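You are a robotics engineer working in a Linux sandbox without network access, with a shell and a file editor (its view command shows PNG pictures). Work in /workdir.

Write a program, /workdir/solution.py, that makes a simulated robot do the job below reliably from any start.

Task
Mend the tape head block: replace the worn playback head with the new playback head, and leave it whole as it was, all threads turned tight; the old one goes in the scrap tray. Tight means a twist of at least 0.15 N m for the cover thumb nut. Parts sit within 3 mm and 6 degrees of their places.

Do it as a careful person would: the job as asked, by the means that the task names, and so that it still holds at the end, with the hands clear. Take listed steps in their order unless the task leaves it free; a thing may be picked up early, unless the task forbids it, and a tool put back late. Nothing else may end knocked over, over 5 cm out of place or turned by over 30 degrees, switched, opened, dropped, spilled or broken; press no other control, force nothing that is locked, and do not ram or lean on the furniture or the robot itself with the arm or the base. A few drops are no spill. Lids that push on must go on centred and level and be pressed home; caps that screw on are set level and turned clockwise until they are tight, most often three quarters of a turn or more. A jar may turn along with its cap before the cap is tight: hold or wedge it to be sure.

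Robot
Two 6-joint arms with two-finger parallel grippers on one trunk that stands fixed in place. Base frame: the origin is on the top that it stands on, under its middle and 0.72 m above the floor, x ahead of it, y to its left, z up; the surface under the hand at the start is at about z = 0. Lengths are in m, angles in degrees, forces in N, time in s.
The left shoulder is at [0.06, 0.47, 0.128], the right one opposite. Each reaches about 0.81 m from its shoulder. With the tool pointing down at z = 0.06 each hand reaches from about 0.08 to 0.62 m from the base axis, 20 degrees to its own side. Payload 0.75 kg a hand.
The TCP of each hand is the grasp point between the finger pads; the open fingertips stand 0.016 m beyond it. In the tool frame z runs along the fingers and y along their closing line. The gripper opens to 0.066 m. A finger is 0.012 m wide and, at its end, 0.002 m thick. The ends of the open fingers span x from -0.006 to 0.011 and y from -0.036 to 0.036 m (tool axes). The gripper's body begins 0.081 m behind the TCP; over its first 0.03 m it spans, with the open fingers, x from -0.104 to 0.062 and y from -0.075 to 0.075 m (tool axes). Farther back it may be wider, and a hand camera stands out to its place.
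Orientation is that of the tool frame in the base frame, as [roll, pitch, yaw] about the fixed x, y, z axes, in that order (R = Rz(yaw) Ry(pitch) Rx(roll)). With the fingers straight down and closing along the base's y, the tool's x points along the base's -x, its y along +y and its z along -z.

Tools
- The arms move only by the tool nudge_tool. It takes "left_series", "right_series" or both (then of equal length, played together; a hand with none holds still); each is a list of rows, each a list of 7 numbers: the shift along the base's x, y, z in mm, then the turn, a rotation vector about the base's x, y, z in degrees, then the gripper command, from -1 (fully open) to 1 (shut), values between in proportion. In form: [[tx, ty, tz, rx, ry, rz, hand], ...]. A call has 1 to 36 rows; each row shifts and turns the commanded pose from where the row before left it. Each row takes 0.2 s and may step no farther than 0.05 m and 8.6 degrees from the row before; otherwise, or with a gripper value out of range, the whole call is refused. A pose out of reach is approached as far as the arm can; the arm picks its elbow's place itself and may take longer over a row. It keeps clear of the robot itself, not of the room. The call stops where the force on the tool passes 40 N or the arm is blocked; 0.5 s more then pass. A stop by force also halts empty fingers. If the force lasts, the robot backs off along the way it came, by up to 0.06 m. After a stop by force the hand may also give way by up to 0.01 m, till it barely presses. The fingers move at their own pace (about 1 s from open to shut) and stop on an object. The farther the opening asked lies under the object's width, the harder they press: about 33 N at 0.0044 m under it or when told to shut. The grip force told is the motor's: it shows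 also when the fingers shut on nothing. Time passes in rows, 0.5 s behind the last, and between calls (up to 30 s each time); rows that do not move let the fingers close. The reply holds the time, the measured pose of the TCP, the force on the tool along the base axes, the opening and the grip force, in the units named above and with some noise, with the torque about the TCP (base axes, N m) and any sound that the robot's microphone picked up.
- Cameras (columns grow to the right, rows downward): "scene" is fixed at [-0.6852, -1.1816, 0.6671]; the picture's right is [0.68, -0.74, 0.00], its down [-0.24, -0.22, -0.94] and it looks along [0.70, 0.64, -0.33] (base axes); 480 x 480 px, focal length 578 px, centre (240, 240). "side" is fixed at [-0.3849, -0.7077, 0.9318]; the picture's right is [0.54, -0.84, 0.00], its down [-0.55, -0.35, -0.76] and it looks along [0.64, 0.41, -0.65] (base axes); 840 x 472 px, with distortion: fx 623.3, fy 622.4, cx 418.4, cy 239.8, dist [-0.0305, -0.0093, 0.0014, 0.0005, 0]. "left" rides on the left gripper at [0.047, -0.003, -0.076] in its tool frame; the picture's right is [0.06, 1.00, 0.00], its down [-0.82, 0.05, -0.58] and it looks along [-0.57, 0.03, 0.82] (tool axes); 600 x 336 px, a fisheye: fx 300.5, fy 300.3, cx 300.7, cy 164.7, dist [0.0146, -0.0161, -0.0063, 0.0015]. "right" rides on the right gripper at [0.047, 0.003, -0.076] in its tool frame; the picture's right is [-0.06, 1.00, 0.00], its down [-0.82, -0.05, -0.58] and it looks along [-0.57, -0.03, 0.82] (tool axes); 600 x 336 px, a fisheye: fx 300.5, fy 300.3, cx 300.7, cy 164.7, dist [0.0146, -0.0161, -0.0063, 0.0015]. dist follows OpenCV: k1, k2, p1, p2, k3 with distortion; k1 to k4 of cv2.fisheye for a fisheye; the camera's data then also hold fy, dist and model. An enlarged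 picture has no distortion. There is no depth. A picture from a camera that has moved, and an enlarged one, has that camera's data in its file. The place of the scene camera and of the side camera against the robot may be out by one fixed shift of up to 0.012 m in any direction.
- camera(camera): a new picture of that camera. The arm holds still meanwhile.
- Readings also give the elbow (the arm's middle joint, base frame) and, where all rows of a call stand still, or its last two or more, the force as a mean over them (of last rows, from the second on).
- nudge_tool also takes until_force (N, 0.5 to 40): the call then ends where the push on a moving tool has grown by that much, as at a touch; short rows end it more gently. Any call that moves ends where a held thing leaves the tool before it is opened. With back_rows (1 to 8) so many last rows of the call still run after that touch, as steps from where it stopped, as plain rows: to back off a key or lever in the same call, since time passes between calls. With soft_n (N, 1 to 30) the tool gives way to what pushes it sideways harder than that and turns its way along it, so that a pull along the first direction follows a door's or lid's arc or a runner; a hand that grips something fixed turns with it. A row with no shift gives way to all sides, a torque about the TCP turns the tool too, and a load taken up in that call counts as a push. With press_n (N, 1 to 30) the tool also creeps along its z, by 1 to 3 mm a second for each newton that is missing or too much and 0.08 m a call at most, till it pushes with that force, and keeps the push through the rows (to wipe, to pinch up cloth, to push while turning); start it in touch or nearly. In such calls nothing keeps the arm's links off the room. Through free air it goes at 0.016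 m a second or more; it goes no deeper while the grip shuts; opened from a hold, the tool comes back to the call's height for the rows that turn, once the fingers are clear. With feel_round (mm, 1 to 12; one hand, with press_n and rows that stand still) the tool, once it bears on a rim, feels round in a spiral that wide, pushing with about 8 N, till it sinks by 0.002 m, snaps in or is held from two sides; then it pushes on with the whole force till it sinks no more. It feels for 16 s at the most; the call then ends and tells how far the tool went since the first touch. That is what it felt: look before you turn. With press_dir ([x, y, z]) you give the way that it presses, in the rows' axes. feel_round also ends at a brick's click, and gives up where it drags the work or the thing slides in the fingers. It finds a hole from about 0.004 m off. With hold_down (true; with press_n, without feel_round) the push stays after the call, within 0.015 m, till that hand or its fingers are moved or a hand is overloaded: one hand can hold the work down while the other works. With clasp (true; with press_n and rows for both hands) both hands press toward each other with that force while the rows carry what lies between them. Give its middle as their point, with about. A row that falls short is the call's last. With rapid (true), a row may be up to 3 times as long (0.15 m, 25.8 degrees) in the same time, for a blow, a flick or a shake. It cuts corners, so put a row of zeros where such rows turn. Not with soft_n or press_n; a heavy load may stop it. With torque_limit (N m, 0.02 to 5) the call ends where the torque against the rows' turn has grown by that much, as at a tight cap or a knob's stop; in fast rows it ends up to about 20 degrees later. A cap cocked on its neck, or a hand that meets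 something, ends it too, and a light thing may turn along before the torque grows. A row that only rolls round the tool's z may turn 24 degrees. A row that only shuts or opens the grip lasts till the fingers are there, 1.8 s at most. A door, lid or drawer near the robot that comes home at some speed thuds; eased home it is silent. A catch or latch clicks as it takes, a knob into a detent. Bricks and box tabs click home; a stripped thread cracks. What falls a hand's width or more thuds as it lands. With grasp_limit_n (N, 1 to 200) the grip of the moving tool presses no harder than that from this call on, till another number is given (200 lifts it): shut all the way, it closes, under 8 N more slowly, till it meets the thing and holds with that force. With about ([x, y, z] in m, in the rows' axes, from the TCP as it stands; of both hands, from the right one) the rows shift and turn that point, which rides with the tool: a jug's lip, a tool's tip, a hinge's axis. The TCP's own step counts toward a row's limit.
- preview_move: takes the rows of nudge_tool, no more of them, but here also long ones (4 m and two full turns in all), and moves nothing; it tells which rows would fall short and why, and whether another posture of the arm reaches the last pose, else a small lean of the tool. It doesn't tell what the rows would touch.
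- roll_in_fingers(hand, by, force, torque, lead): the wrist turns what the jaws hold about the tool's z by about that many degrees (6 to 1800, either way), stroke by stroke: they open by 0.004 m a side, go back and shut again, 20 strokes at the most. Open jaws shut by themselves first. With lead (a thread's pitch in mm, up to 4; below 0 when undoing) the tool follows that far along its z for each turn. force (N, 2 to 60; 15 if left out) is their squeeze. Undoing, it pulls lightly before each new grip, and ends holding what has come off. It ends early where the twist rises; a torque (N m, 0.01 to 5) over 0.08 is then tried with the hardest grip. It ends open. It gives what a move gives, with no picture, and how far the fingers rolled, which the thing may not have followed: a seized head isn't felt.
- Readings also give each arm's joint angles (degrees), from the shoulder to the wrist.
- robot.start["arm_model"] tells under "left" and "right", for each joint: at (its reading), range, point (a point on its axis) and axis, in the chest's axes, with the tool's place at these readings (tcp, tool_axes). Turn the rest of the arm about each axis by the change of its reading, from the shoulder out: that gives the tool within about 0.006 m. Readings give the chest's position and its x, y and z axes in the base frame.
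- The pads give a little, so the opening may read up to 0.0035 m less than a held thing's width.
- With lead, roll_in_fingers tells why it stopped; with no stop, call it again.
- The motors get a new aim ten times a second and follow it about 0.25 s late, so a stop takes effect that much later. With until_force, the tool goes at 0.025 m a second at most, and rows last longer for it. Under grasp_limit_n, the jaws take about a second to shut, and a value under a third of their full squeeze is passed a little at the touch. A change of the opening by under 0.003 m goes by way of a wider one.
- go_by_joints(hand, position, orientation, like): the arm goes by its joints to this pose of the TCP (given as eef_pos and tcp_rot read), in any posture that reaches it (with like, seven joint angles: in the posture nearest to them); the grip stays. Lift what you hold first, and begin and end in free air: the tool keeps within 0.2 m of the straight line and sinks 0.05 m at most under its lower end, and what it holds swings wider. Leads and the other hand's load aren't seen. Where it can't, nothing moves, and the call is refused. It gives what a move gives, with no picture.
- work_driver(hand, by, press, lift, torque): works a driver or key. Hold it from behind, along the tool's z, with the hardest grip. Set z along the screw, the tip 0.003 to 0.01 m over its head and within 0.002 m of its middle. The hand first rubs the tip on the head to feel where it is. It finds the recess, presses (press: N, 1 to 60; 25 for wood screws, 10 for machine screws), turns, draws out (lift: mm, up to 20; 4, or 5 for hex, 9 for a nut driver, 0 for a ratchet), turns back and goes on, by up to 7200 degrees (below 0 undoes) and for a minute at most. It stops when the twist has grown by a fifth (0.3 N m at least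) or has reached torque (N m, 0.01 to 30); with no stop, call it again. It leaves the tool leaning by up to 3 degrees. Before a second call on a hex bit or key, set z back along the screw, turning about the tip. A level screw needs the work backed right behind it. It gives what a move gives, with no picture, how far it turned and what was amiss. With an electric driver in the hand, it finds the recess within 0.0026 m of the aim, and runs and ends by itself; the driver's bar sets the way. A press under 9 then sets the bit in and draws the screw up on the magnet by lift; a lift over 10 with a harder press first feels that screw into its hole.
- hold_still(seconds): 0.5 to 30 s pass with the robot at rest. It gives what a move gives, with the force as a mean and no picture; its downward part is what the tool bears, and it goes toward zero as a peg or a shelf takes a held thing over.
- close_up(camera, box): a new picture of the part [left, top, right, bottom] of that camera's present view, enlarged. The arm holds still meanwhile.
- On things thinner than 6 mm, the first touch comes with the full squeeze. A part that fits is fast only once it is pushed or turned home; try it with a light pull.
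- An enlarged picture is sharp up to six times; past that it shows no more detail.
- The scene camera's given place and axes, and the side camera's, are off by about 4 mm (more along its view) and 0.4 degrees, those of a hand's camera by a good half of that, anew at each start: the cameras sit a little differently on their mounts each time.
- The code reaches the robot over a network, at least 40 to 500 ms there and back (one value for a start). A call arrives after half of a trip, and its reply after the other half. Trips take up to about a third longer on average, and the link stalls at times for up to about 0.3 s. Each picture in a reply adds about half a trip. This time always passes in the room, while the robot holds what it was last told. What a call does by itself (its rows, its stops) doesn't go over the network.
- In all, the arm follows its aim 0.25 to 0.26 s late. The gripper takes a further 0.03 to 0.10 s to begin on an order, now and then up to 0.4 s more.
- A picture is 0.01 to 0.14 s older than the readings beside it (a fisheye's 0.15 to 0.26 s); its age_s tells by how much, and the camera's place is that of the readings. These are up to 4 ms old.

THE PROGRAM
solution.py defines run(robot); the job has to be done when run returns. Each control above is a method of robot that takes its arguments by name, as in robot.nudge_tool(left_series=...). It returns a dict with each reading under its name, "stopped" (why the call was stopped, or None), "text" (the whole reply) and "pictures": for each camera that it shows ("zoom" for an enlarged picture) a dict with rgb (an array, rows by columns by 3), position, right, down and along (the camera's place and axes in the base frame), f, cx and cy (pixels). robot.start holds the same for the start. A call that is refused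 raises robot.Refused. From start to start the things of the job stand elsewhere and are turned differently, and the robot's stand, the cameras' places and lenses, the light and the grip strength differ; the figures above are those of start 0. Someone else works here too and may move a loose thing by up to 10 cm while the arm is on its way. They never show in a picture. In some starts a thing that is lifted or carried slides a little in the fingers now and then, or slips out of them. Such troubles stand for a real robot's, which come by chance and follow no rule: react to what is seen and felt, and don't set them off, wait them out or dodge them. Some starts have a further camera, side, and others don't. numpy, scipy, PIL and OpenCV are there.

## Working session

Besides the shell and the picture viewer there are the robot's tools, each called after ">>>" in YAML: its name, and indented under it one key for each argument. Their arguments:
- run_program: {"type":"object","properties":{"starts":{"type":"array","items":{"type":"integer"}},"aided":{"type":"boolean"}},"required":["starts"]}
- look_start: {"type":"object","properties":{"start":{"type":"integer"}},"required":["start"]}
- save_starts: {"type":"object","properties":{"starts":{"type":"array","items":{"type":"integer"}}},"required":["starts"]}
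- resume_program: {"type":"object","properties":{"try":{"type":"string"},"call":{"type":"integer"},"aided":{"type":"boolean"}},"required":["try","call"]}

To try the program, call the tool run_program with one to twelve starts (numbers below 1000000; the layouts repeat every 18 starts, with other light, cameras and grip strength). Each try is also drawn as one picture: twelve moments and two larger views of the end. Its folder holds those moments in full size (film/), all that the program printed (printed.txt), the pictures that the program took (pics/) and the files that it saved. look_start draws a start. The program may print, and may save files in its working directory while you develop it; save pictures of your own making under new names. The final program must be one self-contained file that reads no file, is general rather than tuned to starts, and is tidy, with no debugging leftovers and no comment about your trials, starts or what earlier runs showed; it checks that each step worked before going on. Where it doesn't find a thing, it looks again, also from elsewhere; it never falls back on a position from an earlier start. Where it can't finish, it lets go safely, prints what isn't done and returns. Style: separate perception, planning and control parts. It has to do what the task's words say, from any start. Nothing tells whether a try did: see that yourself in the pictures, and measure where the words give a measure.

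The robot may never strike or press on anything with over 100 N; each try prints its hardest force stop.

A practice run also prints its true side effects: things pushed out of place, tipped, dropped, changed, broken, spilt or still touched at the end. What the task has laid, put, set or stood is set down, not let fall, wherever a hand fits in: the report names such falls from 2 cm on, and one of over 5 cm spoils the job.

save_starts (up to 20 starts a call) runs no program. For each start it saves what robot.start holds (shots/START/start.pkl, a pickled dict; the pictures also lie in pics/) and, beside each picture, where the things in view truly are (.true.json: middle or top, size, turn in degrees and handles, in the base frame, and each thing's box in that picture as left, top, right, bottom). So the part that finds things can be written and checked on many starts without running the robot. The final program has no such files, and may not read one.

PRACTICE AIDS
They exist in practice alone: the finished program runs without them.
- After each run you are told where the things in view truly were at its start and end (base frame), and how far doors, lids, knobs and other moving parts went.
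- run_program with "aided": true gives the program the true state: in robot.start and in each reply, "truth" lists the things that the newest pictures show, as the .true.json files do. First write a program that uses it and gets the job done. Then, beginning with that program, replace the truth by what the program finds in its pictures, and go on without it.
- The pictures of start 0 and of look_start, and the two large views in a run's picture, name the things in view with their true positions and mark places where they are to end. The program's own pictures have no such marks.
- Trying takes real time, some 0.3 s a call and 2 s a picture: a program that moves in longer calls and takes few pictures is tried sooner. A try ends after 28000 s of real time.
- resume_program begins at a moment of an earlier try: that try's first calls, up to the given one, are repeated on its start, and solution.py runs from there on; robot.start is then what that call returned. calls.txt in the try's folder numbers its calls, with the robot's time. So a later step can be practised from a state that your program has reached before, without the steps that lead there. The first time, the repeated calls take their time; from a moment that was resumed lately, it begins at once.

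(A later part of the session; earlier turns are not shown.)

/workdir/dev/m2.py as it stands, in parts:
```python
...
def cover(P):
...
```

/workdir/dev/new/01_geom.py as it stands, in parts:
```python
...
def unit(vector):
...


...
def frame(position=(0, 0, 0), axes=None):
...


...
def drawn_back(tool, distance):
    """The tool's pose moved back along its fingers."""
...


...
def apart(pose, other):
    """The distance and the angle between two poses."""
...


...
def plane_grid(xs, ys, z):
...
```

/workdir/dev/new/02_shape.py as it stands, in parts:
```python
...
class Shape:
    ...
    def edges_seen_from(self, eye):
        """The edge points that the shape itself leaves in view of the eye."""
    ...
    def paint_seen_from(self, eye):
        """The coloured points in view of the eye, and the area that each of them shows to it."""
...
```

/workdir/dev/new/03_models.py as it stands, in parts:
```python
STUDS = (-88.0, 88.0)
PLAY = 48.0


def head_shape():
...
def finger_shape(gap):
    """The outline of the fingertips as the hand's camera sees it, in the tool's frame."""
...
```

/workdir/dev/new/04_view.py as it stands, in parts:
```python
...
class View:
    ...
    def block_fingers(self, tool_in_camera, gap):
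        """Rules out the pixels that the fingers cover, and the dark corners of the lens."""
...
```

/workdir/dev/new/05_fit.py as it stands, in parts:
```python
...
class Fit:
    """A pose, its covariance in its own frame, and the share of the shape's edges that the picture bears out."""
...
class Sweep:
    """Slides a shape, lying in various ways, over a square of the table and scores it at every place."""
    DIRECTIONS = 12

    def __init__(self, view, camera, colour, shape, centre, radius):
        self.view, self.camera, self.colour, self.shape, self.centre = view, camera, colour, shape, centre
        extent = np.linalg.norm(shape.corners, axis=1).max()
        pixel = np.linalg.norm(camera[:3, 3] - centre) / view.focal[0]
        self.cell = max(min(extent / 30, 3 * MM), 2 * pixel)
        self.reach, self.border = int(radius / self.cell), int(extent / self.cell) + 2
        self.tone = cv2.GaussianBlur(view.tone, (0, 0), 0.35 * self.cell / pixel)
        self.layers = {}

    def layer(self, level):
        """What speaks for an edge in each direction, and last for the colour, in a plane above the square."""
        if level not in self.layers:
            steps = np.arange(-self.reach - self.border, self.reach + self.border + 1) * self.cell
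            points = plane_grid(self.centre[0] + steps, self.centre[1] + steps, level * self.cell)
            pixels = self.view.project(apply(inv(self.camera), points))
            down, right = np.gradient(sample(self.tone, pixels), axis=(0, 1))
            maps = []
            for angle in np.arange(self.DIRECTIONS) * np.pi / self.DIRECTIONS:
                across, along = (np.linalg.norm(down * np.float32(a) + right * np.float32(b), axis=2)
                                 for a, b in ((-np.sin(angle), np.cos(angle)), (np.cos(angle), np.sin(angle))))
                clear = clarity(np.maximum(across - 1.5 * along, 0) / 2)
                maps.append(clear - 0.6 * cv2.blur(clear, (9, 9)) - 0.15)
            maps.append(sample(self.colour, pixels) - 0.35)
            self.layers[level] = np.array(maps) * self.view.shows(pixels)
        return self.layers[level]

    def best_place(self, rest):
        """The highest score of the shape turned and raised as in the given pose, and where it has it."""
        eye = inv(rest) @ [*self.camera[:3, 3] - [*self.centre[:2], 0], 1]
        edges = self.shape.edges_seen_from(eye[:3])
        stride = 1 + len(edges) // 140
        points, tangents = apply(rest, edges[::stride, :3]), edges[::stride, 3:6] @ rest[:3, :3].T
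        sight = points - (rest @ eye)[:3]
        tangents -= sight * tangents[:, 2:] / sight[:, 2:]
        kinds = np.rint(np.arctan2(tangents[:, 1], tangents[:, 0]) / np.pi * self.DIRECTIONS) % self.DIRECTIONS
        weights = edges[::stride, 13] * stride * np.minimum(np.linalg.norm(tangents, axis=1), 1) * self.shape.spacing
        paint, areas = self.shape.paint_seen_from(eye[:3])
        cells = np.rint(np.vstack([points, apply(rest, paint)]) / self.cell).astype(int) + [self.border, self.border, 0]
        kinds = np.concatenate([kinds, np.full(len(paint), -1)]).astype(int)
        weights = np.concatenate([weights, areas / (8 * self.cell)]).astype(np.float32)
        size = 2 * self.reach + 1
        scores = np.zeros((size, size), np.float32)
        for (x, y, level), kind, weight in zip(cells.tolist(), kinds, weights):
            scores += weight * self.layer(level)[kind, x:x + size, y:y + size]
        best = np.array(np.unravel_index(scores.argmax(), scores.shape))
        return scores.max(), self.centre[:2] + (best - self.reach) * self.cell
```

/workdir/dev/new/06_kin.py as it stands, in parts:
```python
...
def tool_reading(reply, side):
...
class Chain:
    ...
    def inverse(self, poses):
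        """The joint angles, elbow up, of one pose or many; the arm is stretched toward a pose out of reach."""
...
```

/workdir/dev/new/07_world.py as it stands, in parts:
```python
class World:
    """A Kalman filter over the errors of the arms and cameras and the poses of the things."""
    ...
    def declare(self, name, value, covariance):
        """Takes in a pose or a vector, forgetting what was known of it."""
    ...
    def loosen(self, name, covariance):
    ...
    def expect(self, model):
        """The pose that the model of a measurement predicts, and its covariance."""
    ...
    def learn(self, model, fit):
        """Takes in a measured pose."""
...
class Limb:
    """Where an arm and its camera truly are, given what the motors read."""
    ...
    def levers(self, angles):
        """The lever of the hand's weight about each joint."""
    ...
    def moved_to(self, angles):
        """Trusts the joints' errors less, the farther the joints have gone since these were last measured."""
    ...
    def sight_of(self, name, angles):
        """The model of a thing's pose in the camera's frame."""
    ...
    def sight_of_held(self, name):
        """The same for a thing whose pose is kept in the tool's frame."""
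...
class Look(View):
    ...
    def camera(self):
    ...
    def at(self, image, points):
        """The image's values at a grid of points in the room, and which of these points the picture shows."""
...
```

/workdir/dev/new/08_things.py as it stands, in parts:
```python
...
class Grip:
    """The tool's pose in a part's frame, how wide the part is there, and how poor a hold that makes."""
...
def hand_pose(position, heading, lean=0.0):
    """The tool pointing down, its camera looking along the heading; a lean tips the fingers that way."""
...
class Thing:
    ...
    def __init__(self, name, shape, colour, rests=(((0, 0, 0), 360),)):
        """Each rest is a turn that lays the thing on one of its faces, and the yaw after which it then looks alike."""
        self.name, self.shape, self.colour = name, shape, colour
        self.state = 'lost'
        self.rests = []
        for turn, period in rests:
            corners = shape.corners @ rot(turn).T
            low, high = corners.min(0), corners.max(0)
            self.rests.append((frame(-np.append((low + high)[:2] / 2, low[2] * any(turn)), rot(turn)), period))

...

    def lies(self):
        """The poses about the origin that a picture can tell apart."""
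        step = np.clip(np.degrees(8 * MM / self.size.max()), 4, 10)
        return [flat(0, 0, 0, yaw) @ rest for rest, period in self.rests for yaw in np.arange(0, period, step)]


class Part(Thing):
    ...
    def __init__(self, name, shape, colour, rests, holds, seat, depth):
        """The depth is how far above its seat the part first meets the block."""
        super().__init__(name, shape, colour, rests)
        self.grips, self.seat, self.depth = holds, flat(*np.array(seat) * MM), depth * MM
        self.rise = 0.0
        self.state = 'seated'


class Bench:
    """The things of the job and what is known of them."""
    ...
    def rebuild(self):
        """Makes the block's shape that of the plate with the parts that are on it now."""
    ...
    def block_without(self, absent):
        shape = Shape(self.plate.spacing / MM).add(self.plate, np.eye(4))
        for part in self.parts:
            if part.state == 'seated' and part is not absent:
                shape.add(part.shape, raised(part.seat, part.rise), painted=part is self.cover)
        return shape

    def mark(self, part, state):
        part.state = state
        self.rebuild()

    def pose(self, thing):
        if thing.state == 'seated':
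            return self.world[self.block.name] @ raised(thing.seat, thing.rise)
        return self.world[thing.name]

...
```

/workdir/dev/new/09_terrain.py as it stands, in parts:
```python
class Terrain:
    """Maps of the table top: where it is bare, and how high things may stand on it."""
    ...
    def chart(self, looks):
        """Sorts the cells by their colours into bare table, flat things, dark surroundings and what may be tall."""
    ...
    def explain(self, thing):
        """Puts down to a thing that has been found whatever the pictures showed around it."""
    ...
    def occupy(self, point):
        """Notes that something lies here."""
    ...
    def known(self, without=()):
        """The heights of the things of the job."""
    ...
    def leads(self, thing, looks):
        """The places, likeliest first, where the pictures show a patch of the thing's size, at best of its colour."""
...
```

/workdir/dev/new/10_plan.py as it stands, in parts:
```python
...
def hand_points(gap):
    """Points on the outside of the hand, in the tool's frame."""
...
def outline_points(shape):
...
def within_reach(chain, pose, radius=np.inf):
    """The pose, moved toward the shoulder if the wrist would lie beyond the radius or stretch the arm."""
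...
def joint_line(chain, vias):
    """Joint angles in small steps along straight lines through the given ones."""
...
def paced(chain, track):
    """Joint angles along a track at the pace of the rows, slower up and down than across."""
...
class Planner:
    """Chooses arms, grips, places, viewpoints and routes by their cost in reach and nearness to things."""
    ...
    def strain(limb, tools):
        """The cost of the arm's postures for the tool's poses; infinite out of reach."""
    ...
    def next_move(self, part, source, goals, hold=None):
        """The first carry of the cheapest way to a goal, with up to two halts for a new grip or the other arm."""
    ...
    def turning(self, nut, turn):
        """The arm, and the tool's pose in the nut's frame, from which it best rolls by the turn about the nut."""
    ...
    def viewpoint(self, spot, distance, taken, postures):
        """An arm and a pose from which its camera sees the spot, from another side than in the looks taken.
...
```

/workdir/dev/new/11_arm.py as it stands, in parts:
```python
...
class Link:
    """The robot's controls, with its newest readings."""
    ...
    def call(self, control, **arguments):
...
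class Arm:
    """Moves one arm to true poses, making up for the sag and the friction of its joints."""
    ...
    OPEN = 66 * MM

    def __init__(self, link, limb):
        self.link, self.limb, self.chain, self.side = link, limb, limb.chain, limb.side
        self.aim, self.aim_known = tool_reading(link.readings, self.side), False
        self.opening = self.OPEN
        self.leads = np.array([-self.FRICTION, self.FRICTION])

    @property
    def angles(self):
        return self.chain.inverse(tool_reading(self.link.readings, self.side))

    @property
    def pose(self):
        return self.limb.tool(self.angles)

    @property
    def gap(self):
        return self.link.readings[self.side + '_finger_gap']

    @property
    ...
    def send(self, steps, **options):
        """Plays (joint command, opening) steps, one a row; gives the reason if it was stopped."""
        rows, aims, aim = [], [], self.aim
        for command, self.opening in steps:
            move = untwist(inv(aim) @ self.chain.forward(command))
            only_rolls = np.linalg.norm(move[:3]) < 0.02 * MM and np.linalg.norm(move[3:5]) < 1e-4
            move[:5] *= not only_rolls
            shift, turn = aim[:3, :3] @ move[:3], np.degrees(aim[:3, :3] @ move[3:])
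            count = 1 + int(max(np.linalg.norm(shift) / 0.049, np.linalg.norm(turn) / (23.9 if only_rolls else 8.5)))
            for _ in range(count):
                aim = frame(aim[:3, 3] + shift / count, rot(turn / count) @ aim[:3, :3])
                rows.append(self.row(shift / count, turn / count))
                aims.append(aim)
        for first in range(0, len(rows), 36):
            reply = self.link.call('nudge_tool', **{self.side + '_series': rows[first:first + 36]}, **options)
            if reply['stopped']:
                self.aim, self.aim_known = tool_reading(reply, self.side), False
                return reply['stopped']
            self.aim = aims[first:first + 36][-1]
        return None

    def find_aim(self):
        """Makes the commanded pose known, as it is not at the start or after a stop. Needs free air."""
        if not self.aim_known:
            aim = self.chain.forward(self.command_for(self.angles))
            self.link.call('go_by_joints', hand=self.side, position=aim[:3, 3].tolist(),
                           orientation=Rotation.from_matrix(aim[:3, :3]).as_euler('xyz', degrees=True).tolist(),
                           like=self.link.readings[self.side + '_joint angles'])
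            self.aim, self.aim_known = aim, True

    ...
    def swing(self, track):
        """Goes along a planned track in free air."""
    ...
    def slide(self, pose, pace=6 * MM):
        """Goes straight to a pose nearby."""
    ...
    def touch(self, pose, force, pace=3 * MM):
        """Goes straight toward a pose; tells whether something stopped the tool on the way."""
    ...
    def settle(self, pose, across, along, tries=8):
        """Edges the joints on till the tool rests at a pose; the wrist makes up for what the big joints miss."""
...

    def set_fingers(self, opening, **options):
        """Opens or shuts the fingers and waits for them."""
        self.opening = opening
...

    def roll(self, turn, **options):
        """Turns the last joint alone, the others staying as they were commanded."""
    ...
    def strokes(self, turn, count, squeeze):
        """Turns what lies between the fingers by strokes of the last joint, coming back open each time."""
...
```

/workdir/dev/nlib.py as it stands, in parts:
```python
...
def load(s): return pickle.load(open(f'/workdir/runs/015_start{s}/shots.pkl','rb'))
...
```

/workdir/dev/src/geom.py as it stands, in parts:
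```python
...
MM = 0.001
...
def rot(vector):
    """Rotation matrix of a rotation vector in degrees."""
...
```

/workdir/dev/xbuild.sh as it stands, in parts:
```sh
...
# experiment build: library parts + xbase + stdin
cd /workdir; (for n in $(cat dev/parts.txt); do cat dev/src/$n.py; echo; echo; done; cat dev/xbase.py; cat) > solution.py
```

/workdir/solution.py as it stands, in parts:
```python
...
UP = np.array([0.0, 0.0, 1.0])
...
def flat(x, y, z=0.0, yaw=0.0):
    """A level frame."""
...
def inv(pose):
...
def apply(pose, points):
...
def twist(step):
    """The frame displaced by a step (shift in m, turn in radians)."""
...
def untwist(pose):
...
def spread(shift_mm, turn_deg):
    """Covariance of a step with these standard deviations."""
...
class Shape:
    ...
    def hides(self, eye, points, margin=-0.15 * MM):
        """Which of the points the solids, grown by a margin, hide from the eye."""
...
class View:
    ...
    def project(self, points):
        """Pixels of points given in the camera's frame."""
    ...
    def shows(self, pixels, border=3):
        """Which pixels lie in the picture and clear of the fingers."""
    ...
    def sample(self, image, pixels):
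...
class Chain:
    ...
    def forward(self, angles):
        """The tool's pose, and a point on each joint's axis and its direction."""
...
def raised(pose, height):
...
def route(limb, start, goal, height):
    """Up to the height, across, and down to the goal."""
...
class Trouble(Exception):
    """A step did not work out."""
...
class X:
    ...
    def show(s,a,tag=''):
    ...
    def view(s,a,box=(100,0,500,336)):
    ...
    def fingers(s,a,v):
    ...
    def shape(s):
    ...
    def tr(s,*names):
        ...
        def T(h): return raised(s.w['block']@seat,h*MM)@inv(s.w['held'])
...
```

```bash
cd /workdir; grep -h -A1 "touch\|snap" runs/016*/printed.txt | cut -c1-230 | head -24; cd dev; python - <<'E'
from nlib import *
log=pickle.load(open(glob.glob('../runs/016*/log.pkl')[0],'rb'))
st=pickle.load(open('../shots/4/start.pkl','rb')); w=World(); L=Limb('right',st,w); c=L.chain
DROOP=np.array([0.0, -2.7, -1.5, 0.0, 0.0, 0.0])
aims={'meas':None,'proj':None}; since=99
for n,(name,a,r) in enumerate(log):
    if name=='go_by_joints' and a['hand']=='right':
        A=frame(a['position'],Rotation.from_euler('xyz',a['orientation'],True).as_matrix()); aims={k:A for k in aims}; since=99
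    if name=='nudge_tool' and 'right_series' in a and aims['meas'] is not None:
        M=tool_reading(r,'right')
        for k in aims:
            A=aims[k]; line=[A]
            for row in a['right_series']:
                A=frame(A[:3,3]+np.array(row[:3])*MM,rot(row[3:6])@A[:3,:3]); line.append(A)
            if r['stopped']:
                if k=='meas': A=M
                else:
                    d=unit(line[-1][:3,3]-line[0][:3,3]); j=int(np.argmin([np.linalg.norm((l-M)[:3,3]) for l in line])); A=line[j].copy(); A[:3,3]+=d*(d@(M-A)[:3,3])
            aims[k]=A
        since=0 if r['stopped'] else since+1
        if since<4 and len(a['right_series'])>2:
            q=c.inverse(M); print(n,len(a['right_series']),(r['stopped'] or '')[:150],*[f"{k} {c.inverse(A)-q-DROOP*L.levers(q)}" for k,A in aims.items()])
E
```

```text
#24 touch t=602.5 inblock=[49.   -0.41 57.95] tilt=[0.09 0.15] lag=[0. 0. 0. 0. 0. 0.] F=[0.5, 1.7, -1.2] T=[0.06, -0.02, -0.05] gap=0.0208 gf=33.0 stop=stopped in row 3 (right hand): the force on the tool changed []
   part in block [ 1.09 -0.04  4.17]
--
heard: snap
stopped in row 8 (right hand): the force on the tool changed by as much as was asked; the commanded pose now lies on the row's line, as far along as the tool got
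--
#53 touch t=650.5 inblock=[47.76  0.21 57.88] tilt=[0.5  0.77] lag=[0. 0. 0. 0. 0. 0.] F=[-0.1, 0.4, 5.6] T=[0.13, 0.06, 0.0] gap=0.0297 gf=33.4 stop=stopped in row 15 (right hand): the force on the tool change []
   part in block [ 0.02  1.66 -2.33]
--
#79 touch t=690.2 inblock=[ 1.43  0.13 81.34] tilt=[ 0.15 -0.2 ] lag=[0. 0. 0. 0. 0. 0.] F=[-2.5, -4.4, -1.3] T=[0.34, -0.16, -0.01] gap=0.0154 gf=32.6 stop=stopped in row 9 (right hand): the force on the tool changed []
   part in block [-0.84 -0.08  0.39]
--
#107 touch t=731.1 inblock=[87.88 -0.69 87.79] tilt=[0.39 0.54] lag=[0. 0. 0. 0. 0. 0.] F=[-0.6, 0.2, -0.4] T=[0.15, -0.13, 0.02] gap=0.0206 gf=33.2 stop=stopped in row 6 (right hand): the force on the tool changed []
   part in block [ 0.34 -0.24  5.01]
23 7 stopped in row 3 (right hand): the force on the tool changed by as much as was asked; the commanded pose now lies on the row's line, as far along as t meas [0.   1.   0.39 0.   0.   0.  ] proj [-0.12  1.16  0.19  0.03 -0.26  0.28]
26 8 stopped in row 8 (right hand): the force on the tool changed by as much as was asked; the commanded pose now lies on the row's line, as far along as t meas [0.   1.   0.39 0.   0.   0.  ] proj [-0.38  1.37 -0.21  0.37  1.25  0.09]
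29 7  meas [-0.13  0.72  0.86  0.01 -0.27 -0.18] proj [-0.52  1.12  0.26  0.36  0.95 -0.04]
52 16 stopped in row 15 (right hand): the force on the tool changed by as much as was asked; the commanded pose now lies on the row's line, as far along as  meas [0.   1.   0.39 0.   0.   0.  ] proj [-0.04  0.78  0.7   0.28 -0.15 -0.32]
55 7  meas [-0.11  0.45  0.66 -0.11 -0.04  0.17] proj [-0.15  0.21  0.97  0.16 -0.17 -0.11]
78 10 stopped in row 9 (right hand): the force on the tool changed by as much as was asked; the commanded pose now lies on the row's line, as far along as t meas [0.   1.12 0.42 0.   0.   0.  ] proj [-0.04  1.15  0.39 -0.1  -0.48  0.31]
81 7  meas [ 0.06  0.27  1.17 -0.01 -0.97 -0.03] proj [ 0.02  0.3   1.15 -0.11 -1.45  0.27]
106 8 stopped in row 6 (right hand): the force on the tool changed by as much as was asked; the commanded pose now lies on the row's line, as far along as t meas [0.  0.9 0.4 0.  0.  0. ] proj [ 0.1   0.75  0.58  0.06 -0.21 -0.08]
```

```bash
cd /workdir/dev && python - <<'E'
p='new/11_arm.py'; s=open(p).read()
old=s[s.index("        for first in range(0, len(rows), 36):"):s.index("    def find_aim")]
new='''        for first in range(0, len(rows), 36):
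            reply = self.link.call('nudge_tool', **{self.side + '_series': rows[first:first + 36]}, **options)
            start, self.aim = self.aim, aims[first:first + 36][-1]
            if reply['stopped']:
                self._guess_aim(start, on_line='until_force' in options)
                return reply['stopped']
        return None

    def _guess_aim(self, start, on_line):
        """After a stop the command lies at the tool; after a touch it lies level with it on the rows' line."""
        reading, way = tool_reading(self.link.readings, self.side), unit((self.aim - start)[:3, 3])
        self.aim = frame(way * (way @ (reading - self.aim)[:3, 3])) @ self.aim if on_line else reading
        self.aim_known = False

'''
s=s.replace(old,new)
open(p,'w').write(s)

p='new/08_things.py'; s=open(p).read()
s=s.replace("        self.state = 'lost'\n        self.rests = []","        self.state, self.last_seen = 'lost', None\n        self.rests = []")
s=s.replace("        self.rise = 0.0\n        self.state = 'seated'\n",'''        self.state, self.offset = 'seated', np.eye(4)

    @property
    def rise(self):
        """How far above its seat the part is while it is on the block."""
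        return self.offset[2, 3]
''')
s=s.replace("raised(part.seat, part.rise)","part.seat @ part.offset").replace("raised(thing.seat, thing.rise)","thing.seat @ thing.offset")
s=s.replace('''    def mark(self, part, state):
        part.state = state
        self.rebuild()
''','''    def mark(self, thing, state, offset=np.eye(4)):
        thing.state, thing.offset = state, offset
        self.rebuild()

    def lose(self, thing, pose):
        """Notes that a thing has to be looked for, and where it was last."""
        thing.last_seen = pose
        self.mark(thing, 'lost')
''')
open(p,'w').write(s)

p='new/05_fit.py'; s=open(p).read()
s=s.replace('''    """Slides a shape, lying in various ways, over a square of the table and scores it at every place."""''','''    """Slides a thing, lying in various ways, over a level square and scores its edges and colour at every place."""''')
old=s[s.index("    def __init__(self, view, camera, colour"):s.index("    def layer(self")]
new='''    def __init__(self, look, thing, centre, radius, allowed):
        """The last argument tells for points on the square whether the thing could lie there."""
        self.view, self.camera, self.shape, self.centre = look, look.camera, thing.shape, centre
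        extent = np.linalg.norm(self.shape.corners, axis=1).max()
        pixel = np.linalg.norm(self.camera[:3, 3] - centre) / look.focal[0]
        self.cell = max(min(extent / 30, 3 * MM), 2 * pixel)
        self.reach, self.border = int(radius / self.cell), int(extent / self.cell) + 2
        self.tone = cv2.GaussianBlur(look.tone, (0, 0), 0.35 * self.cell / pixel)
        self.colour = look.colour(thing.colour)
        self.allowed = allowed(self.grid(self.reach, 0))
        self.layers = {}

    def grid(self, reach, level):
        steps = np.arange(-reach, reach + 1) * self.cell
        return self.centre + plane_grid(steps, steps, level * self.cell)

'''
s=s.replace(old,new)
s=s.replace('''            steps = np.arange(-self.reach - self.border, self.reach + self.border + 1) * self.cell
            points = plane_grid(self.centre[0] + steps, self.centre[1] + steps, level * self.cell)
            pixels = self.view.project(apply(inv(self.camera), points))
''','''            pixels = self.view.project(apply(inv(self.camera), self.grid(self.reach + self.border, level)))
''')
old=s[s.index("    def best_place"):]
new='''    def best_place(self, lie):
        """The highest score of the thing lying as in a pose about the origin, and its pose where it has that score."""
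        eye = self.camera[:3, 3] - self.centre
        edges = self.shape.edges_seen_from(apply(inv(lie), eye))
        paint, areas = self.shape.paint_seen_from(apply(inv(lie), eye))
        stride = 1 + len(edges) // 140
        points, tangents = apply(lie, edges[::stride, :3]), edges[::stride, 3:6] @ lie[:3, :3].T
        tangents -= (points - eye) * tangents[:, 2:] / (points - eye)[:, 2:]
        kinds = np.rint(np.arctan2(tangents[:, 1], tangents[:, 0]) / np.pi * self.DIRECTIONS) % self.DIRECTIONS
        weights = edges[::stride, 13] * stride * np.minimum(np.linalg.norm(tangents, axis=1), 1) * self.shape.spacing
        cells = np.rint(np.vstack([points, apply(lie, paint)]) / self.cell).astype(int) + [self.border, self.border, 0]
        kinds = np.concatenate([kinds, np.full(len(paint), -1)]).astype(int)
        weights = np.concatenate([weights, areas / (8 * self.cell)]).astype(np.float32)
        scores, size = np.where(self.allowed, 0, -1).astype(np.float32), len(self.allowed)
        for (x, y, level), kind, weight in zip(cells.tolist(), kinds, weights):
            scores += weight * self.layer(level)[kind, x:x + size, y:y + size]
        best = np.array(np.unravel_index(scores.argmax(), scores.shape))
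        return scores.max(), frame(self.centre) @ flat(*(best - self.reach) * self.cell) @ lie

    def best_places(self, lies):
        scores, poses = zip(*map(self.best_place, lies))
        return np.array(scores), poses
'''
s=s.replace(old,new)
open(p,'w').write(s)
E
cat > new/12_hands.py <<'E'
class Hands:
    """Both arms: one works, with or without a part in its fingers, while the other waits out of the way."""

    def __init__(self, link, bench, planner):
        self.bench, self.planner = bench, planner
        self.arms = {limb: Arm(link, limb) for limb in planner.limbs}
        self.arm, self.part, self.width = None, None, None

    @staticmethod
    def waiting_pose(arm):
        return hand_pose(arm.chain.shoulder * [1, 0.96, 0] + [0.2, 0, 0.33], 0)

    def withdraw(self):
        """Draws both arms in, and only then swings them aside, so that they cannot meet."""
        for kept in ([0, 5], []):
            for arm in self.arms.values():
                goal = arm.chain.inverse(self.waiting_pose(arm))
                goal[kept] = arm.angles[kept]
                arm.swing(paced(arm.chain, joint_line(arm.chain, [arm.angles, goal])))

    def use(self, limb):
        if self.arm is not self.arms[limb]:
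            self.park()
            self.arm = self.arms[limb]
        return self.arm

    def park(self):
        if self.arm:
            self.go(self.waiting_pose(self.arm))
            self.arm = None

    def go(self, pose):
        """Takes the working hand to a pose through free air."""
        points = hand_points(max(self.arm.gap, self.arm.opening))
        if self.part:
            points = np.vstack([points, apply(self.in_hand, outline_points(self.part.shape))])
        self.arm.swing(self.planner.route(self.arm.limb, self.arm.pose, pose, points))

    def postures(self):
        """For each arm its joint angles and the cost of turning to it."""
        return {limb: (arm.angles, 0 if self.arm in (arm, None) else 4) for limb, arm in self.arms.items()}

    @property
    def in_hand(self):
        """The held part's pose in the tool's frame."""
        return self.bench.world['held']

    @property
    def held_pose(self):
        return self.arm.pose @ self.in_hand

    def hold(self):
        return (self.arm.limb, Grip(inv(self.in_hand), self.width)) if self.part else None

    def close_on(self, part, grip):
        """Shuts the fingers, which centre the part and set it square between them."""
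        shift = untwist(inv(self.arm.pose) @ self.bench.pose(part) @ grip.pose) * [1, 0, 1, 0, 1, 0]
        self.arm.set_fingers(0, grasp_limit_n=30)
        if abs(self.arm.gap - grip.width) > 3.5 * MM:
            gap = self.arm.gap
            self.arm.set_fingers(grip.width + 10 * MM)
            raise Trouble(f'the fingers closed to {gap:.4f} m instead of on the {part.name}')
        pose = twist(shift) @ inv(grip.pose)
        self.bench.world.declare('held', pose, spread((0.8, 0.3, 0.8), (0.5, 1.5, 1.0), inv(pose)))
        self.part, self.width = part, grip.width
        self.bench.mark(part, 'held')

    def still_holding(self):
        """Tells whether a part is in the fingers, and gives it up as lost if it has left them."""
        if self.part and self.arm.gap < self.width - 5 * MM:
            self.bench.lose(self.part, self.held_pose)
            self.part = None
        return self.part is not None

    def let_go(self, clearance):
        """Opens the fingers by that much and draws them back."""
        self.arm.set_fingers(self.width + clearance)
        self.part = None
        self.back_off()

    def back_off(self):
        self.arm.slide(within_reach(self.arm.chain, drawn_back(self.arm.pose, 0.035)), 8 * MM)
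E
cat > new/13_eyes.py <<'E'
# ======================================================================================================================
# Control: looking
# ======================================================================================================================

class Eyes:
    """Moves the cameras to find things, and keeps the bench up to date with what they show."""
    LOOKOUTS = ((0.22, 0.2, 0), (0.2, 0.27, -55), (0.24, 0.3, 40))  # x, y and heading of the left hand

    def __init__(self, bench, terrain, planner, hands):
        self.bench, self.terrain, self.planner, self.hands = bench, terrain, planner, hands
        self.world = bench.world
        self.outlook = []

    def survey(self, lookout):
        """Takes wide pictures of the whole table with both cameras."""
        x, y, heading = lookout
        self.outlook = []
        for limb in self.planner.limbs:
            arm, side = self.hands.use(limb), np.sign(limb.chain.shoulder[1])
            arm.opening = arm.OPEN
            for lean in (-26, -2, 22):
                self.hands.go(hand_pose((x, side * y, 0.3), side * heading, lean))
                self.outlook.append(arm.look(wide=True))
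            if limb.table_colour is None:
                limb.table_colour = commonest_colour(self.outlook[-3:])

    def look_at(self, spot, distance, taken=(), limb=None):
        """Takes a picture of a spot from another side than the looks taken so far."""
        postures = {key: value for key, value in self.hands.postures().items() if limb in (None, key)}
        limb, pose = self.planner.viewpoint(spot, distance, taken, postures)
        arm = self.hands.use(limb)
        arm.opening = arm.OPEN
        self.hands.go(pose)
        return arm.look()

    def calibrate(self, limb):
        """Measures where a camera sits from the fingers in its pictures, and its arm's errors from the block."""
        block, taken = self.bench.block, []
        for _ in range(2):
            look = self.look_at(apply(self.bench.pose(block), 0.04 * UP), 0.2, taken, limb)
            guess, covariance = self.world.expect(limb.sight_of_fingers)
            look.blocked[:] = False
            fit = search(look, finger_shape(look.gap), guess, 2 * covariance + spread(0.3, 0.02))
            if fit.support > 0.5:
                self.world.learn(limb.sight_of_fingers, Fit(fit.pose, fit.covariance + spread(0.2, 0.05)))
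            look.block_fingers(inv(self.world[limb.mount]), look.gap)
            self.confirm(block, look)
            taken.append(look)

    def _follow(self, look, name, shape, model, slacks, sure, screens=()):
        """Fits a shape near where it is expected, giving it more slack till the fit is sure; gives the best fit."""
        guess, covariance = self.world.expect(model)
        best, needed = Fit(guess, covariance), None
        for slack in slacks:
            fit = search(look, shape, guess, 2 * (covariance + slack) + spread(0.5, 0.2), screens)
            if fit.support > best.support + 0.05:
                best, needed = fit, slack
            if best.support > sure:
                break
        if best.support > 0.7 * sure:
            self.world.loosen(name, needed)
            self.world.learn(model, best)
            return True
        return False

    def _held_screen(self, look):
        part = self.hands.part
        return [(part.shape, inv(self.world[look.limb.mount]) @ self.hands.in_hand)] if part else []

    def track(self, thing, look):
        """Updates a thing's pose from a picture; tells whether the picture shows it about where it was."""
        look.limb.moved_to(look.angles)
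        turn = 100 * MM / thing.size.max()
        level = frame(axes=self.world[thing.name][:3, :3].T)
        slacks = [spread((shift, shift, 0), (0, 0, shift * turn / 1.5), level) for shift in (0.3, 5)]
        model = look.limb.sight_of(thing.name, look.angles)
        sure = 0.66 if thing is self.bench.block else 0.52
        return self._follow(look, thing.name, thing.shape, model, slacks, sure, self._held_screen(look))

    def confirm(self, thing, look):
        if not self.track(thing, look):
            self.bench.lose(thing, self.world[thing.name])
            raise Trouble(f'the {thing.name} is not where it was')

    def see_held(self, look):
        """Updates the held part's pose, which may have slid in the fingers."""
        part = self.hands.part
        if not self.hands.still_holding():
            raise Trouble(f'the {part.name} has slipped out of the fingers')
        pads = inv(self.hands.in_hand) @ flat(3 * MM, 0, 12 * MM)
        slacks = [spread((shift, 0.05, shift), (0.1, 2.5 * shift, 0.1), pads) for shift in (0.15, 3.5)]
        return self._follow(look, 'held', part.shape, look.limb.sight_of_held('held'), slacks, 0.6)

    def shows_bare(self, look, part, pose):
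        """Whether the picture shows nothing but table where the held part is to lie."""
        corners = apply(pose, part.shape.corners)
        steps = [np.arange(low - 8 * MM, high + 8 * MM, 3 * MM) for low, high in zip(corners.min(0), corners.max(0))]
        points = plane_grid(*steps[:2], 0.0)
        colour, shown = look.at(look.colour('table'), points)
        near = part.shape.hides(apply(inv(pose), pose[:3, 3] + UP), apply(inv(pose), points.reshape(-1, 3)), 8 * MM)
        into_part = inv(self.hands.held_pose)
        hidden = part.shape.hides(apply(into_part, look.camera[:3, 3]), apply(into_part, points.reshape(-1, 3)), 3 * MM)
        return np.sum((shown & (colour < 0.1)).ravel() & near & ~hidden) * (3 * MM) ** 2 < 0.0004

    def seating(self, part, expected, doubt):
        """A part's pose against its seat, as pictures from two sides show it; None if it is not there.

        The doubt is that in the height, in millimetres, of the pose at which it is expected.
        """
        bench, taken, supports = self.bench, [], []
        others = bench.block_without(part)
        self.world.declare('seating', part.seat @ expected, spread((1, 1, doubt), (1.5, 1.5, 3)))
        for _ in range(2):
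            spot = apply(bench.pose(bench.block) @ self.world['seating'], UP * part.size[2] / 2)
            look = self.look_at(spot, 0.15, taken)
            self.confirm(bench.block, look)
            block = inv(look.camera) @ bench.pose(bench.block)

            def model(values):
                return block @ values['seating'], {'seating': np.eye(6)}
            guess, covariance = self.world.expect(model)
            fit = search(look, part.shape, guess, covariance + spread(0.4, 0.3), [(others, block)])
            self.world.learn(model, Fit(fit.pose, fit.covariance + spread(0.2, 0.2)))
            supports.append(fit.support)
            taken.append(look)
        return inv(part.seat) @ self.world['seating'] if np.mean(supports) > 0.4 else None

    def find(self, thing):
        """Looks for a lost thing: where it was last, round about there, and then all over the table."""
        tried = []
        for spot in self._leads(thing, tried):
            if all(np.linalg.norm(spot - other) > 0.015 for other in tried) and self._examine(thing, spot):
                return
            tried.append(spot)
        raise Trouble(f'the {thing.name} was not found')

    def _floors(self, thing, spot, radius):
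        """The heights of the broad level surfaces near a spot that the thing may lie on."""
        bench, floors = self.bench, [0.0]
        if thing in bench.parts and np.linalg.norm((spot - bench.pose(bench.block)[:3, 3])[:2]) < radius + 0.12:
            floors += [0.016] + [0.062] * (bench.cover.state == 'seated')
        return floors

    def _sweep(self, look, thing, centre, radius, avoided=()):
        heights = self.terrain.known([thing])

        def allowed(points):
            gaps = [np.linalg.norm(points - spot, axis=2) > 0.015 for spot in avoided]
            return np.all([np.abs(heights[self.terrain.cells(points)] - centre[2]) < 0.012, *gaps], 0)
        return Sweep(look, thing, centre, radius, allowed).best_places(thing.lies())

    def _leads(self, thing, tried):
        """Spots, on the surface under it, where the thing may be."""
        if thing.last_seen is not None:
            last, taken = apply(thing.last_seen, thing.middle) * [1, 1, 0], []
            if apply(thing.last_seen, thing.shape.corners)[:, 2].min() < 0.008:
                yield last
            for _ in range(3):
                taken.append(self.look_at(last, 0.26, taken))
                found = []
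                for floor in self._floors(thing, last, 0.14):
                    scores, poses = self._sweep(taken[-1], thing, last + floor * UP, 0.14, tried)
                    found.append((scores.max(), apply(poses[scores.argmax()], thing.middle) * [1, 1, 0] + floor * UP))
                score, spot = max(found, key=lambda pair: pair[0])
                if score > 0.012:
                    yield spot
        for index, lookout in enumerate(self.LOOKOUTS):
            if index or thing.last_seen is not None:
                self.survey(lookout)
            yield from self.terrain.leads(thing, self.outlook)[:3] * [1, 1, 0]

    def _examine(self, thing, spot):
        """Looks at a spot from three sides, and takes the thing's pose from the pictures if they show it there."""
        size, lies = thing.size.max(), thing.lies()
        looks, scores, poses = [], [], []

        def fitted(look, pose):
            level = frame(axes=pose[:3, :3].T) @ frame(apply(frame(axes=pose[:3, :3]), thing.middle))
            prior = spread((3, 3, 7), (3.5, 3.5, 4), level)
            return search(look, thing.shape, inv(look.camera) @ pose, prior)

        for _ in range(3):
            looks.append(self.look_at(spot + UP * thing.size[2] / 2, 0.13 + 0.55 * size, looks))
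            swept = self._sweep(looks[-1], thing, spot, 0.025 + 0.45 * size)
            scores.append(swept[0])
            poses.append(swept[1])
            best = poses[-1][scores[-1].argmax()]
            if len(looks) == 1 and fitted(looks[0], best).support < 0.3:
                return False
            spot = np.append(apply(best, thing.middle)[:2], spot[2])
        total, rivals = np.sum(scores, 0), []
        for index in np.argsort(-total):
            distinct = all(apart(lies[index], lies[other])[1] > 40 for other in rivals)
            if distinct and len(rivals) < 4 and (not rivals or total[index] > 0.6 * total.max()):
                rivals.append(index)
        fits = {index: [fitted(look, pose[index]) for look, pose in zip(looks, poses)] for index in rivals}
        index = max(rivals, key=lambda index: sum(fit.evidence for fit in fits[index]) + 200 * total[index])
        if np.median([fit.support for fit in fits[index]]) < 0.4:
            return False
        if thing.colour and thing is not self.bench.block and max(
                look.colour_share(thing, fit.pose) for look, fit in zip(looks, fits[index])) < 0.25:
            return False
        return self._adopt(thing, looks, fits[index], [pose[index] for pose in poses], spot[2])

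    def _adopt(self, thing, looks, fits, poses, floor):
        """Takes in a thing that was found; the looks together tell whether it lies on something."""
        first = int(np.argmax([fit.support for fit in fits]))
        pose, small = poses[first], thing in self.bench.parts
        level = frame(axes=pose[:3, :3].T)
        tilt = 3 if pose[2, 2] < 0.9 else 0.5 if small else 0.05
        self.world.declare(thing.name, pose, spread((20, 20, 7 if small else 0.3), (tilt, tilt, 8), level))
        looks[first].limb.moved_to(looks[first].angles)
        self.world.learn(looks[first].limb.sight_of(thing.name, looks[first].angles), fits[first])
        if not any([self.track(thing, look) for look in looks if look is not looks[first]]):
            return False
        sunk = pose[2, 3] - self.world[thing.name][2, 3]
        if sunk > -4 * MM:
            on_floor = Fit(raised(self.world[thing.name], sunk), spread((100, 100, 0.3), 30, level))
            self.world.learn(lambda values: (values[thing.name], {thing.name: np.eye(6)}), on_floor)
        self.bench.mark(thing, 'loose')
        self.terrain.explain(thing)
        return True
E
python - <<'E'
p='/workdir/dev/new/07_world.py'; s=open(p).read()
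s+='''
    def colour_share(self, thing, pose):
        """How much of a thing's coloured faces has its colour here, with the thing at a pose in the camera's frame."""
        points, areas = thing.shape.paint_seen_from(inv(pose)[:3, 3])
        pixels = self.project(apply(pose, points))[None]
        areas = areas * self.shows(pixels)[0]
        return sample(self.colour(thing.colour), pixels)[0] @ areas / areas.sum() if areas.any() else 0.0


def commonest_colour(looks):
    """The chroma and brightness that fill most of the working area in these pictures: those of the table."""
    area = plane_grid(np.arange(0.1, 0.4, 0.01), np.arange(-0.35, 0.35, 0.01), 0.0)
    samples = [look.at(np.dstack([look.chroma, look.light]), area) for look in looks]
    colours = np.vstack([values[shown] for values, shown in samples])
    near = np.linalg.norm((colours - np.median(colours, 0))[:, :2], axis=1) < 0.08
    return np.median(colours[near] if near.any() else colours, 0)
'''
open(p,'w').write(s)
p='/workdir/dev/new/08_things.py'; s=open(p).read()
s=s.replace('''    def lies(self):''','''    @property
    def middle(self):
        return self.shape.corners.min(0) + self.size / 2

    def lies(self):''')
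open(p,'w').write(s)
p='/workdir/dev/new/13_eyes.py'; s=open(p).read()
s=s.replace('''            level = frame(axes=pose[:3, :3].T) @ frame(apply(frame(axes=pose[:3, :3]), thing.middle))
            prior = spread((3, 3, 7), (3.5, 3.5, 4), level)
''','''            prior = spread((3, 3, 7), (3.5, 3.5, 4), frame(thing.middle, pose[:3, :3].T))
''')
s=s.replace("[pose[index] for pose in poses], spot[2])","[pose[index] for pose in poses])").replace("def _adopt(self, thing, looks, fits, poses, floor)","def _adopt(self, thing, looks, fits, poses)")
open(p,'w').write(s)
E
cat > new/14_job.py <<'E'
# ======================================================================================================================
# Control: the job
# ======================================================================================================================

class Job:
    """The steps of the repair. Each checks its result, and is begun anew from what is then known if it fails."""
    TRIES = 6
    STROKE = 164.0
    TIGHT = 0.2  # N m beyond the wrist's friction, with a margin over what the nuts need
    TIGHT_ENOUGH = 0.26  # N m at which to stop turning

    def __init__(self, robot):
        self.link, self.bench = Link(robot), Bench()
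        limbs = [Limb(side, robot.start, self.bench.world) for side in ('left', 'right')]
        self.terrain = Terrain(self.bench, [limb.chain.shoulder for limb in limbs])
        self.planner = Planner(self.bench, self.terrain, limbs)
        self.hands = Hands(self.link, self.bench, self.planner)
        self.eyes = Eyes(self.bench, self.terrain, self.planner, self.hands)

    def steps(self):
        bench = self.bench
        steps = [('clear the view', self.hands.withdraw), ('find the head block', self.find_block)]
        steps += [(f'find the {thing.name}', self.locate, thing) for thing in (bench.tray, bench.new)]
        steps += [(f'take off the {part.name}', self.take_off, part) for part in (*bench.nuts, bench.cover, bench.shield)]
        steps += [('put the worn head in the scrap tray', self.scrap, bench.worn)]
        steps += [(f'fit the {part.name}', self.put_on, part) for part in (bench.new, bench.shield, bench.cover)]
        return steps + [(f'tighten the {nut.name}', self.screw_on, nut) for nut in bench.nuts]

    def run(self, steps):
        for index, (name, step, *arguments) in enumerate(steps):
            if not self.attempt(name, step, *arguments):
                print('Not done: ' + '; '.join(name for name, *_ in steps[index:]) + '.')
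                break
        else:
            print('The head block is mended.')
        self.attempt('free the hands', self.free_hands)
        self.attempt('clear the hands', self.hands.park)

    def attempt(self, name, step, *arguments):
        for failures in range(self.TRIES):
            try:
                if failures:
                    self.recover()
                step(*arguments)
                return True
            except Trouble as trouble:
                print(f'Could not {name} yet: {trouble}.')
        return False

    def recover(self):
        """Gets the working hand into free air, and makes the planner shy of the pose at which it failed."""
        arm = self.hands.arm
        if arm:
            self.planner.failures.append((arm.side, arm.pose))
            if self.hands.still_holding():
                arm.touch(within_reach(arm.chain, raised(arm.pose, self.hands.part.depth + 0.01)), 25, 6 * MM)
            else:
                arm.set_fingers(max(arm.opening, arm.gap + 6 * MM))
                arm.touch(within_reach(arm.chain, drawn_back(arm.pose, 0.035)), 25, 6 * MM)

    def find_block(self):
        """Surveys the table, finds the block and calibrates both arms on it."""
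        self.eyes.survey(self.eyes.LOOKOUTS[0])
        outlook = self.eyes.outlook
        self.terrain.chart(outlook)
        self.locate(self.bench.block)
        for limb in sorted(self.planner.limbs, key=lambda limb: limb is not self.hands.arm.limb):
            self.eyes.calibrate(limb)
        self.terrain.chart(outlook)

    def locate(self, *things):
        """Finds those of the things that are lost. A part lost over its seat may have dropped back onto it."""
        for thing in things:
            if thing.state == 'lost':
                self.free_hands()
                if not (thing in self.bench.parts and self.dropped_on_seat(thing)):
                    self.eyes.find(thing)

    def dropped_on_seat(self, part):
        if part.last_seen is None:
            return False
        place = inv(self.bench.pose(self.bench.block) @ part.seat) @ part.last_seen
        if np.linalg.norm(place[:2, 3]) > 0.012:
            return False
        offset = self.eyes.seating(part, flat(0, 0, min(part.depth / 2, 5 * MM)), 5)
        if offset is not None:
            self.bench.mark(part, 'seated', offset)
        return offset is not None

    def free_hands(self):
        if self.hands.arm and self.hands.still_holding():
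            self.carry(self.hands.part, self.planner.aside, self.set_down)

    def carry(self, part, goals, finish):
        """Brings a part to one of the goals for it, setting it down on the way where a new grip is needed."""
        for _ in range(4):
            if part.state != 'held':
                self.locate(self.bench.block, part)
                move = self.planner.next_move(part, self.bench.pose(part), goals(part))
                self.pick(part, move.limb, move.grip)
            move = self.planner.next_move(part, self.hands.held_pose, goals(part), self.hands.hold())
            if move.final:
                return finish(part, move.pose)
            self.set_down(part, move.pose)
        raise Trouble(f'the {part.name} gets no nearer to its place')

    def reach_for(self, part, limb, tool, opening):
        """Brings the open fingers round a part, to a pose of the tool in its frame, looking twice on the way."""
        bench, arm = self.bench, self.hands.use(limb)
        landmark = bench.block if part.state == 'seated' else part

        def aim(distance):
            return drawn_back(bench.pose(part) @ tool, distance)
        farthest = next((distance for distance in (0.06, 0.05, 0.04)
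                         if np.isfinite(self.planner.strain(limb, aim(distance)))), 0.035)
        arm.opening = arm.OPEN
        self.hands.go(aim(farthest))
        self.eyes.confirm(landmark, arm.look())
        arm.opening = opening
        arm.slide(aim(0.022), 12 * MM)
        self.eyes.confirm(landmark, arm.look())
        arm.settle(aim(0.02), across=0.8 * MM, along=2 * MM)
        arm.slide(aim(0))
        arm.settle(aim(0), across=1.2 * MM, along=1.5 * MM, tries=3)
        return arm

    def pick(self, part, limb, grip):
        seated = part.state == 'seated'
        lift = part.depth - part.rise + 0.012 if seated else 0.022
        arm = self.reach_for(part, limb, grip.pose, grip.width + (8.5 if seated else 14) * MM)
        self.hands.close_on(part, grip)
        arm.slide(raised(arm.pose, lift))
        self.eyes.see_held(arm.look())

    def lower(self, tool, forces, enough):
        """Lowers the held part, pressing with each force in turn till it is low enough; gives its height then.

        The first argument gives the tool's pose for a height of the part above its place.
        """
        arm = self.hands.arm
        for force in forces:
            height = (arm.pose - tool(0))[2, 3]
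            if height > enough:
                arm.touch(raised(arm.pose, -height - 7 * MM), force)
                if not self.hands.still_holding():
                    raise Trouble('the part has slipped out of the fingers')
        return (arm.pose - tool(0))[2, 3]

    def set_down(self, part, pose, carrier=None):
        """Lays the held part at a pose on the table, or in the carrier, which may have moved since it was seen."""
        bench, hands, arm = self.bench, self.hands, self.hands.arm
        place = inv(bench.pose(carrier)) @ pose if carrier else pose

        def tool(height):
            return raised(bench.pose(carrier) @ place if carrier else place, height) @ inv(hands.in_hand)
        hands.go(within_reach(arm.chain, tool(0.035)))
        look = arm.look()
        self.eyes.see_held(look)
        if carrier:
            self.eyes.confirm(carrier, look)
        elif not self.eyes.shows_bare(look, part, pose):
            self.terrain.occupy(pose[:3, 3])
            raise Trouble(f'something lies where the {part.name} was to go')
        arm.slide(tool(0.008), 9 * MM)
        arm.settle(tool(0.008), across=2 * MM, along=3 * MM, tries=3)
        if self.lower(tool, (5, 7), 2 * MM) > 6 * MM:
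            self.terrain.occupy(pose[:3, 3])
            raise Trouble(f'the {part.name} met something above the table')
        pose = flat(*(hands.held_pose - pose)[:2, 3]) @ pose
        bench.world.declare(part.name, pose, spread((1.5, 1.5, 0.3), (0.3, 0.3, 2), frame(axes=pose[:3, :3].T)))
        if hands.hold()[1].from_above:
            bench.mark(part, 'loose')
        else:
            bench.lose(part, pose)
        hands.let_go(14 * MM)

    def take_off(self, part):
        self.locate(self.bench.block, part)
        if part in self.bench.nuts and part.state == 'seated':
            self.unscrew(part)
        self.carry(part, self.planner.aside, self.set_down)

    def scrap(self, part):
        tray = self.bench.tray
        self.locate(self.bench.block, tray, part)
        if not self.lies_in(part, tray):
            self.carry(part, self.planner.in_tray, lambda part, pose: self.set_down(part, pose, tray))
            self.bench.lose(part, self.bench.world[part.name])
            self.locate(part)
            if not self.lies_in(part, tray):
                raise Trouble(f'the {part.name} lies beside the tray')

    def lies_in(self, part, tray):
        if part.state != 'loose':
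            return False
        corners = apply(inv(self.bench.pose(tray)) @ self.bench.pose(part), part.shape.corners)
        return np.all(np.abs(corners[:, :2]) < tray.size[:2] / 2)

    def put_on(self, part, rest=0.0):
        """Puts a part on its seat, where it comes to rest that far above it."""
        def sits():
            distance, angle = apart(flat(0, 0, np.clip(part.rise, 0, rest)), part.offset)
            return part.state == 'seated' and distance < 2.8 * MM and (angle < 6 or part in self.bench.nuts)
        self.locate(self.bench.block, part)
        if not sits():
            self.carry(part, self.planner.on_seat, lambda part, pose: self.insert(part, pose, rest))
            self.check_seating(part)
            if not sits():
                raise Trouble(f'the {part.name} does not sit right')

    def check_seating(self, part):
        offset = self.eyes.seating(part, part.offset, 3)
        if offset is None:
            self.bench.lose(part, self.bench.pose(part))
            raise Trouble(f'the {part.name} is not on its seat')
        self.bench.mark(part, 'seated', offset)

    def insert(self, part, pose, rest):
        """Lines the held part up over its seat, by pictures that show both, and presses it home."""
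        bench, hands, arm = self.bench, self.hands, self.hands.arm
        place = raised(inv(bench.pose(bench.block)) @ pose, rest)
        entry = part.depth - rest

        def tool(height):
            return raised(bench.pose(bench.block) @ place, height) @ inv(hands.in_hand)
        for move, height in ((hands.go, 0.015), (arm.slide, 0.003)):
            move(tool(entry + height))
            look = arm.look()
            self.eyes.see_held(look)
            self.eyes.confirm(bench.block, look)
        arm.settle(tool(entry + 0.003), across=0.35 * MM, along=1.5 * MM)
        forces, enough = ((6, 16), -np.inf) if part is bench.new else ((6, 8), 1.5 * MM)
        height = self.lower(tool, forces, enough)
        if height > entry - 3 * MM:
            arm.feel_round()
            height = self.lower(tool, forces, enough)
        if height > 3 * MM:
            raise Trouble(f'the {part.name} sticks {height:.3f} m above its seat')
        bench.mark(part, 'seated', flat(0, 0, rest))
        hands.let_go(8.5 * MM)

    def turn(self, nut, way, rounds, squeeze):
        """Turns a nut, clockwise if the way is 1, in rounds of four strokes, following it along its thread."""
        limb, tool = self.planner.turning(nut, way * self.STROKE)
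        arm = self.reach_for(nut, limb, tool, 0.03)
        for _ in range(rounds):
            arm.strokes(way * self.STROKE, 4, squeeze)
            self.bench.mark(nut, 'seated', flat(0, 0, np.clip(nut.rise - way * 1.6 * MM, 0, THREAD)))
            self.eyes.confirm(self.bench.block, arm.look())
            arm.settle(self.bench.pose(nut) @ tool, across=0.7 * MM, along=1.5 * MM, tries=5)
        return arm

    def unscrew(self, nut):
        if nut.rise < THREAD - 2 * MM:
            self.turn(nut, -1, 2 + int((THREAD - nut.rise) / (1.6 * MM)), 200)
            self.hands.back_off()
            self.check_seating(nut)
            if nut.rise < THREAD - 2 * MM:
                raise Trouble(f'the {nut.name} has not come up its thread')

    def screw_on(self, nut):
        self.put_on(nut, THREAD)
        arm = self.turn(nut, 1, min(1 + int(nut.rise / (1.6 * MM)), 4), 10)
        torque = 0.0
        for _ in range(4):
            if torque < self.TIGHT:
                torque = self.tighten(arm)
        self.hands.back_off()
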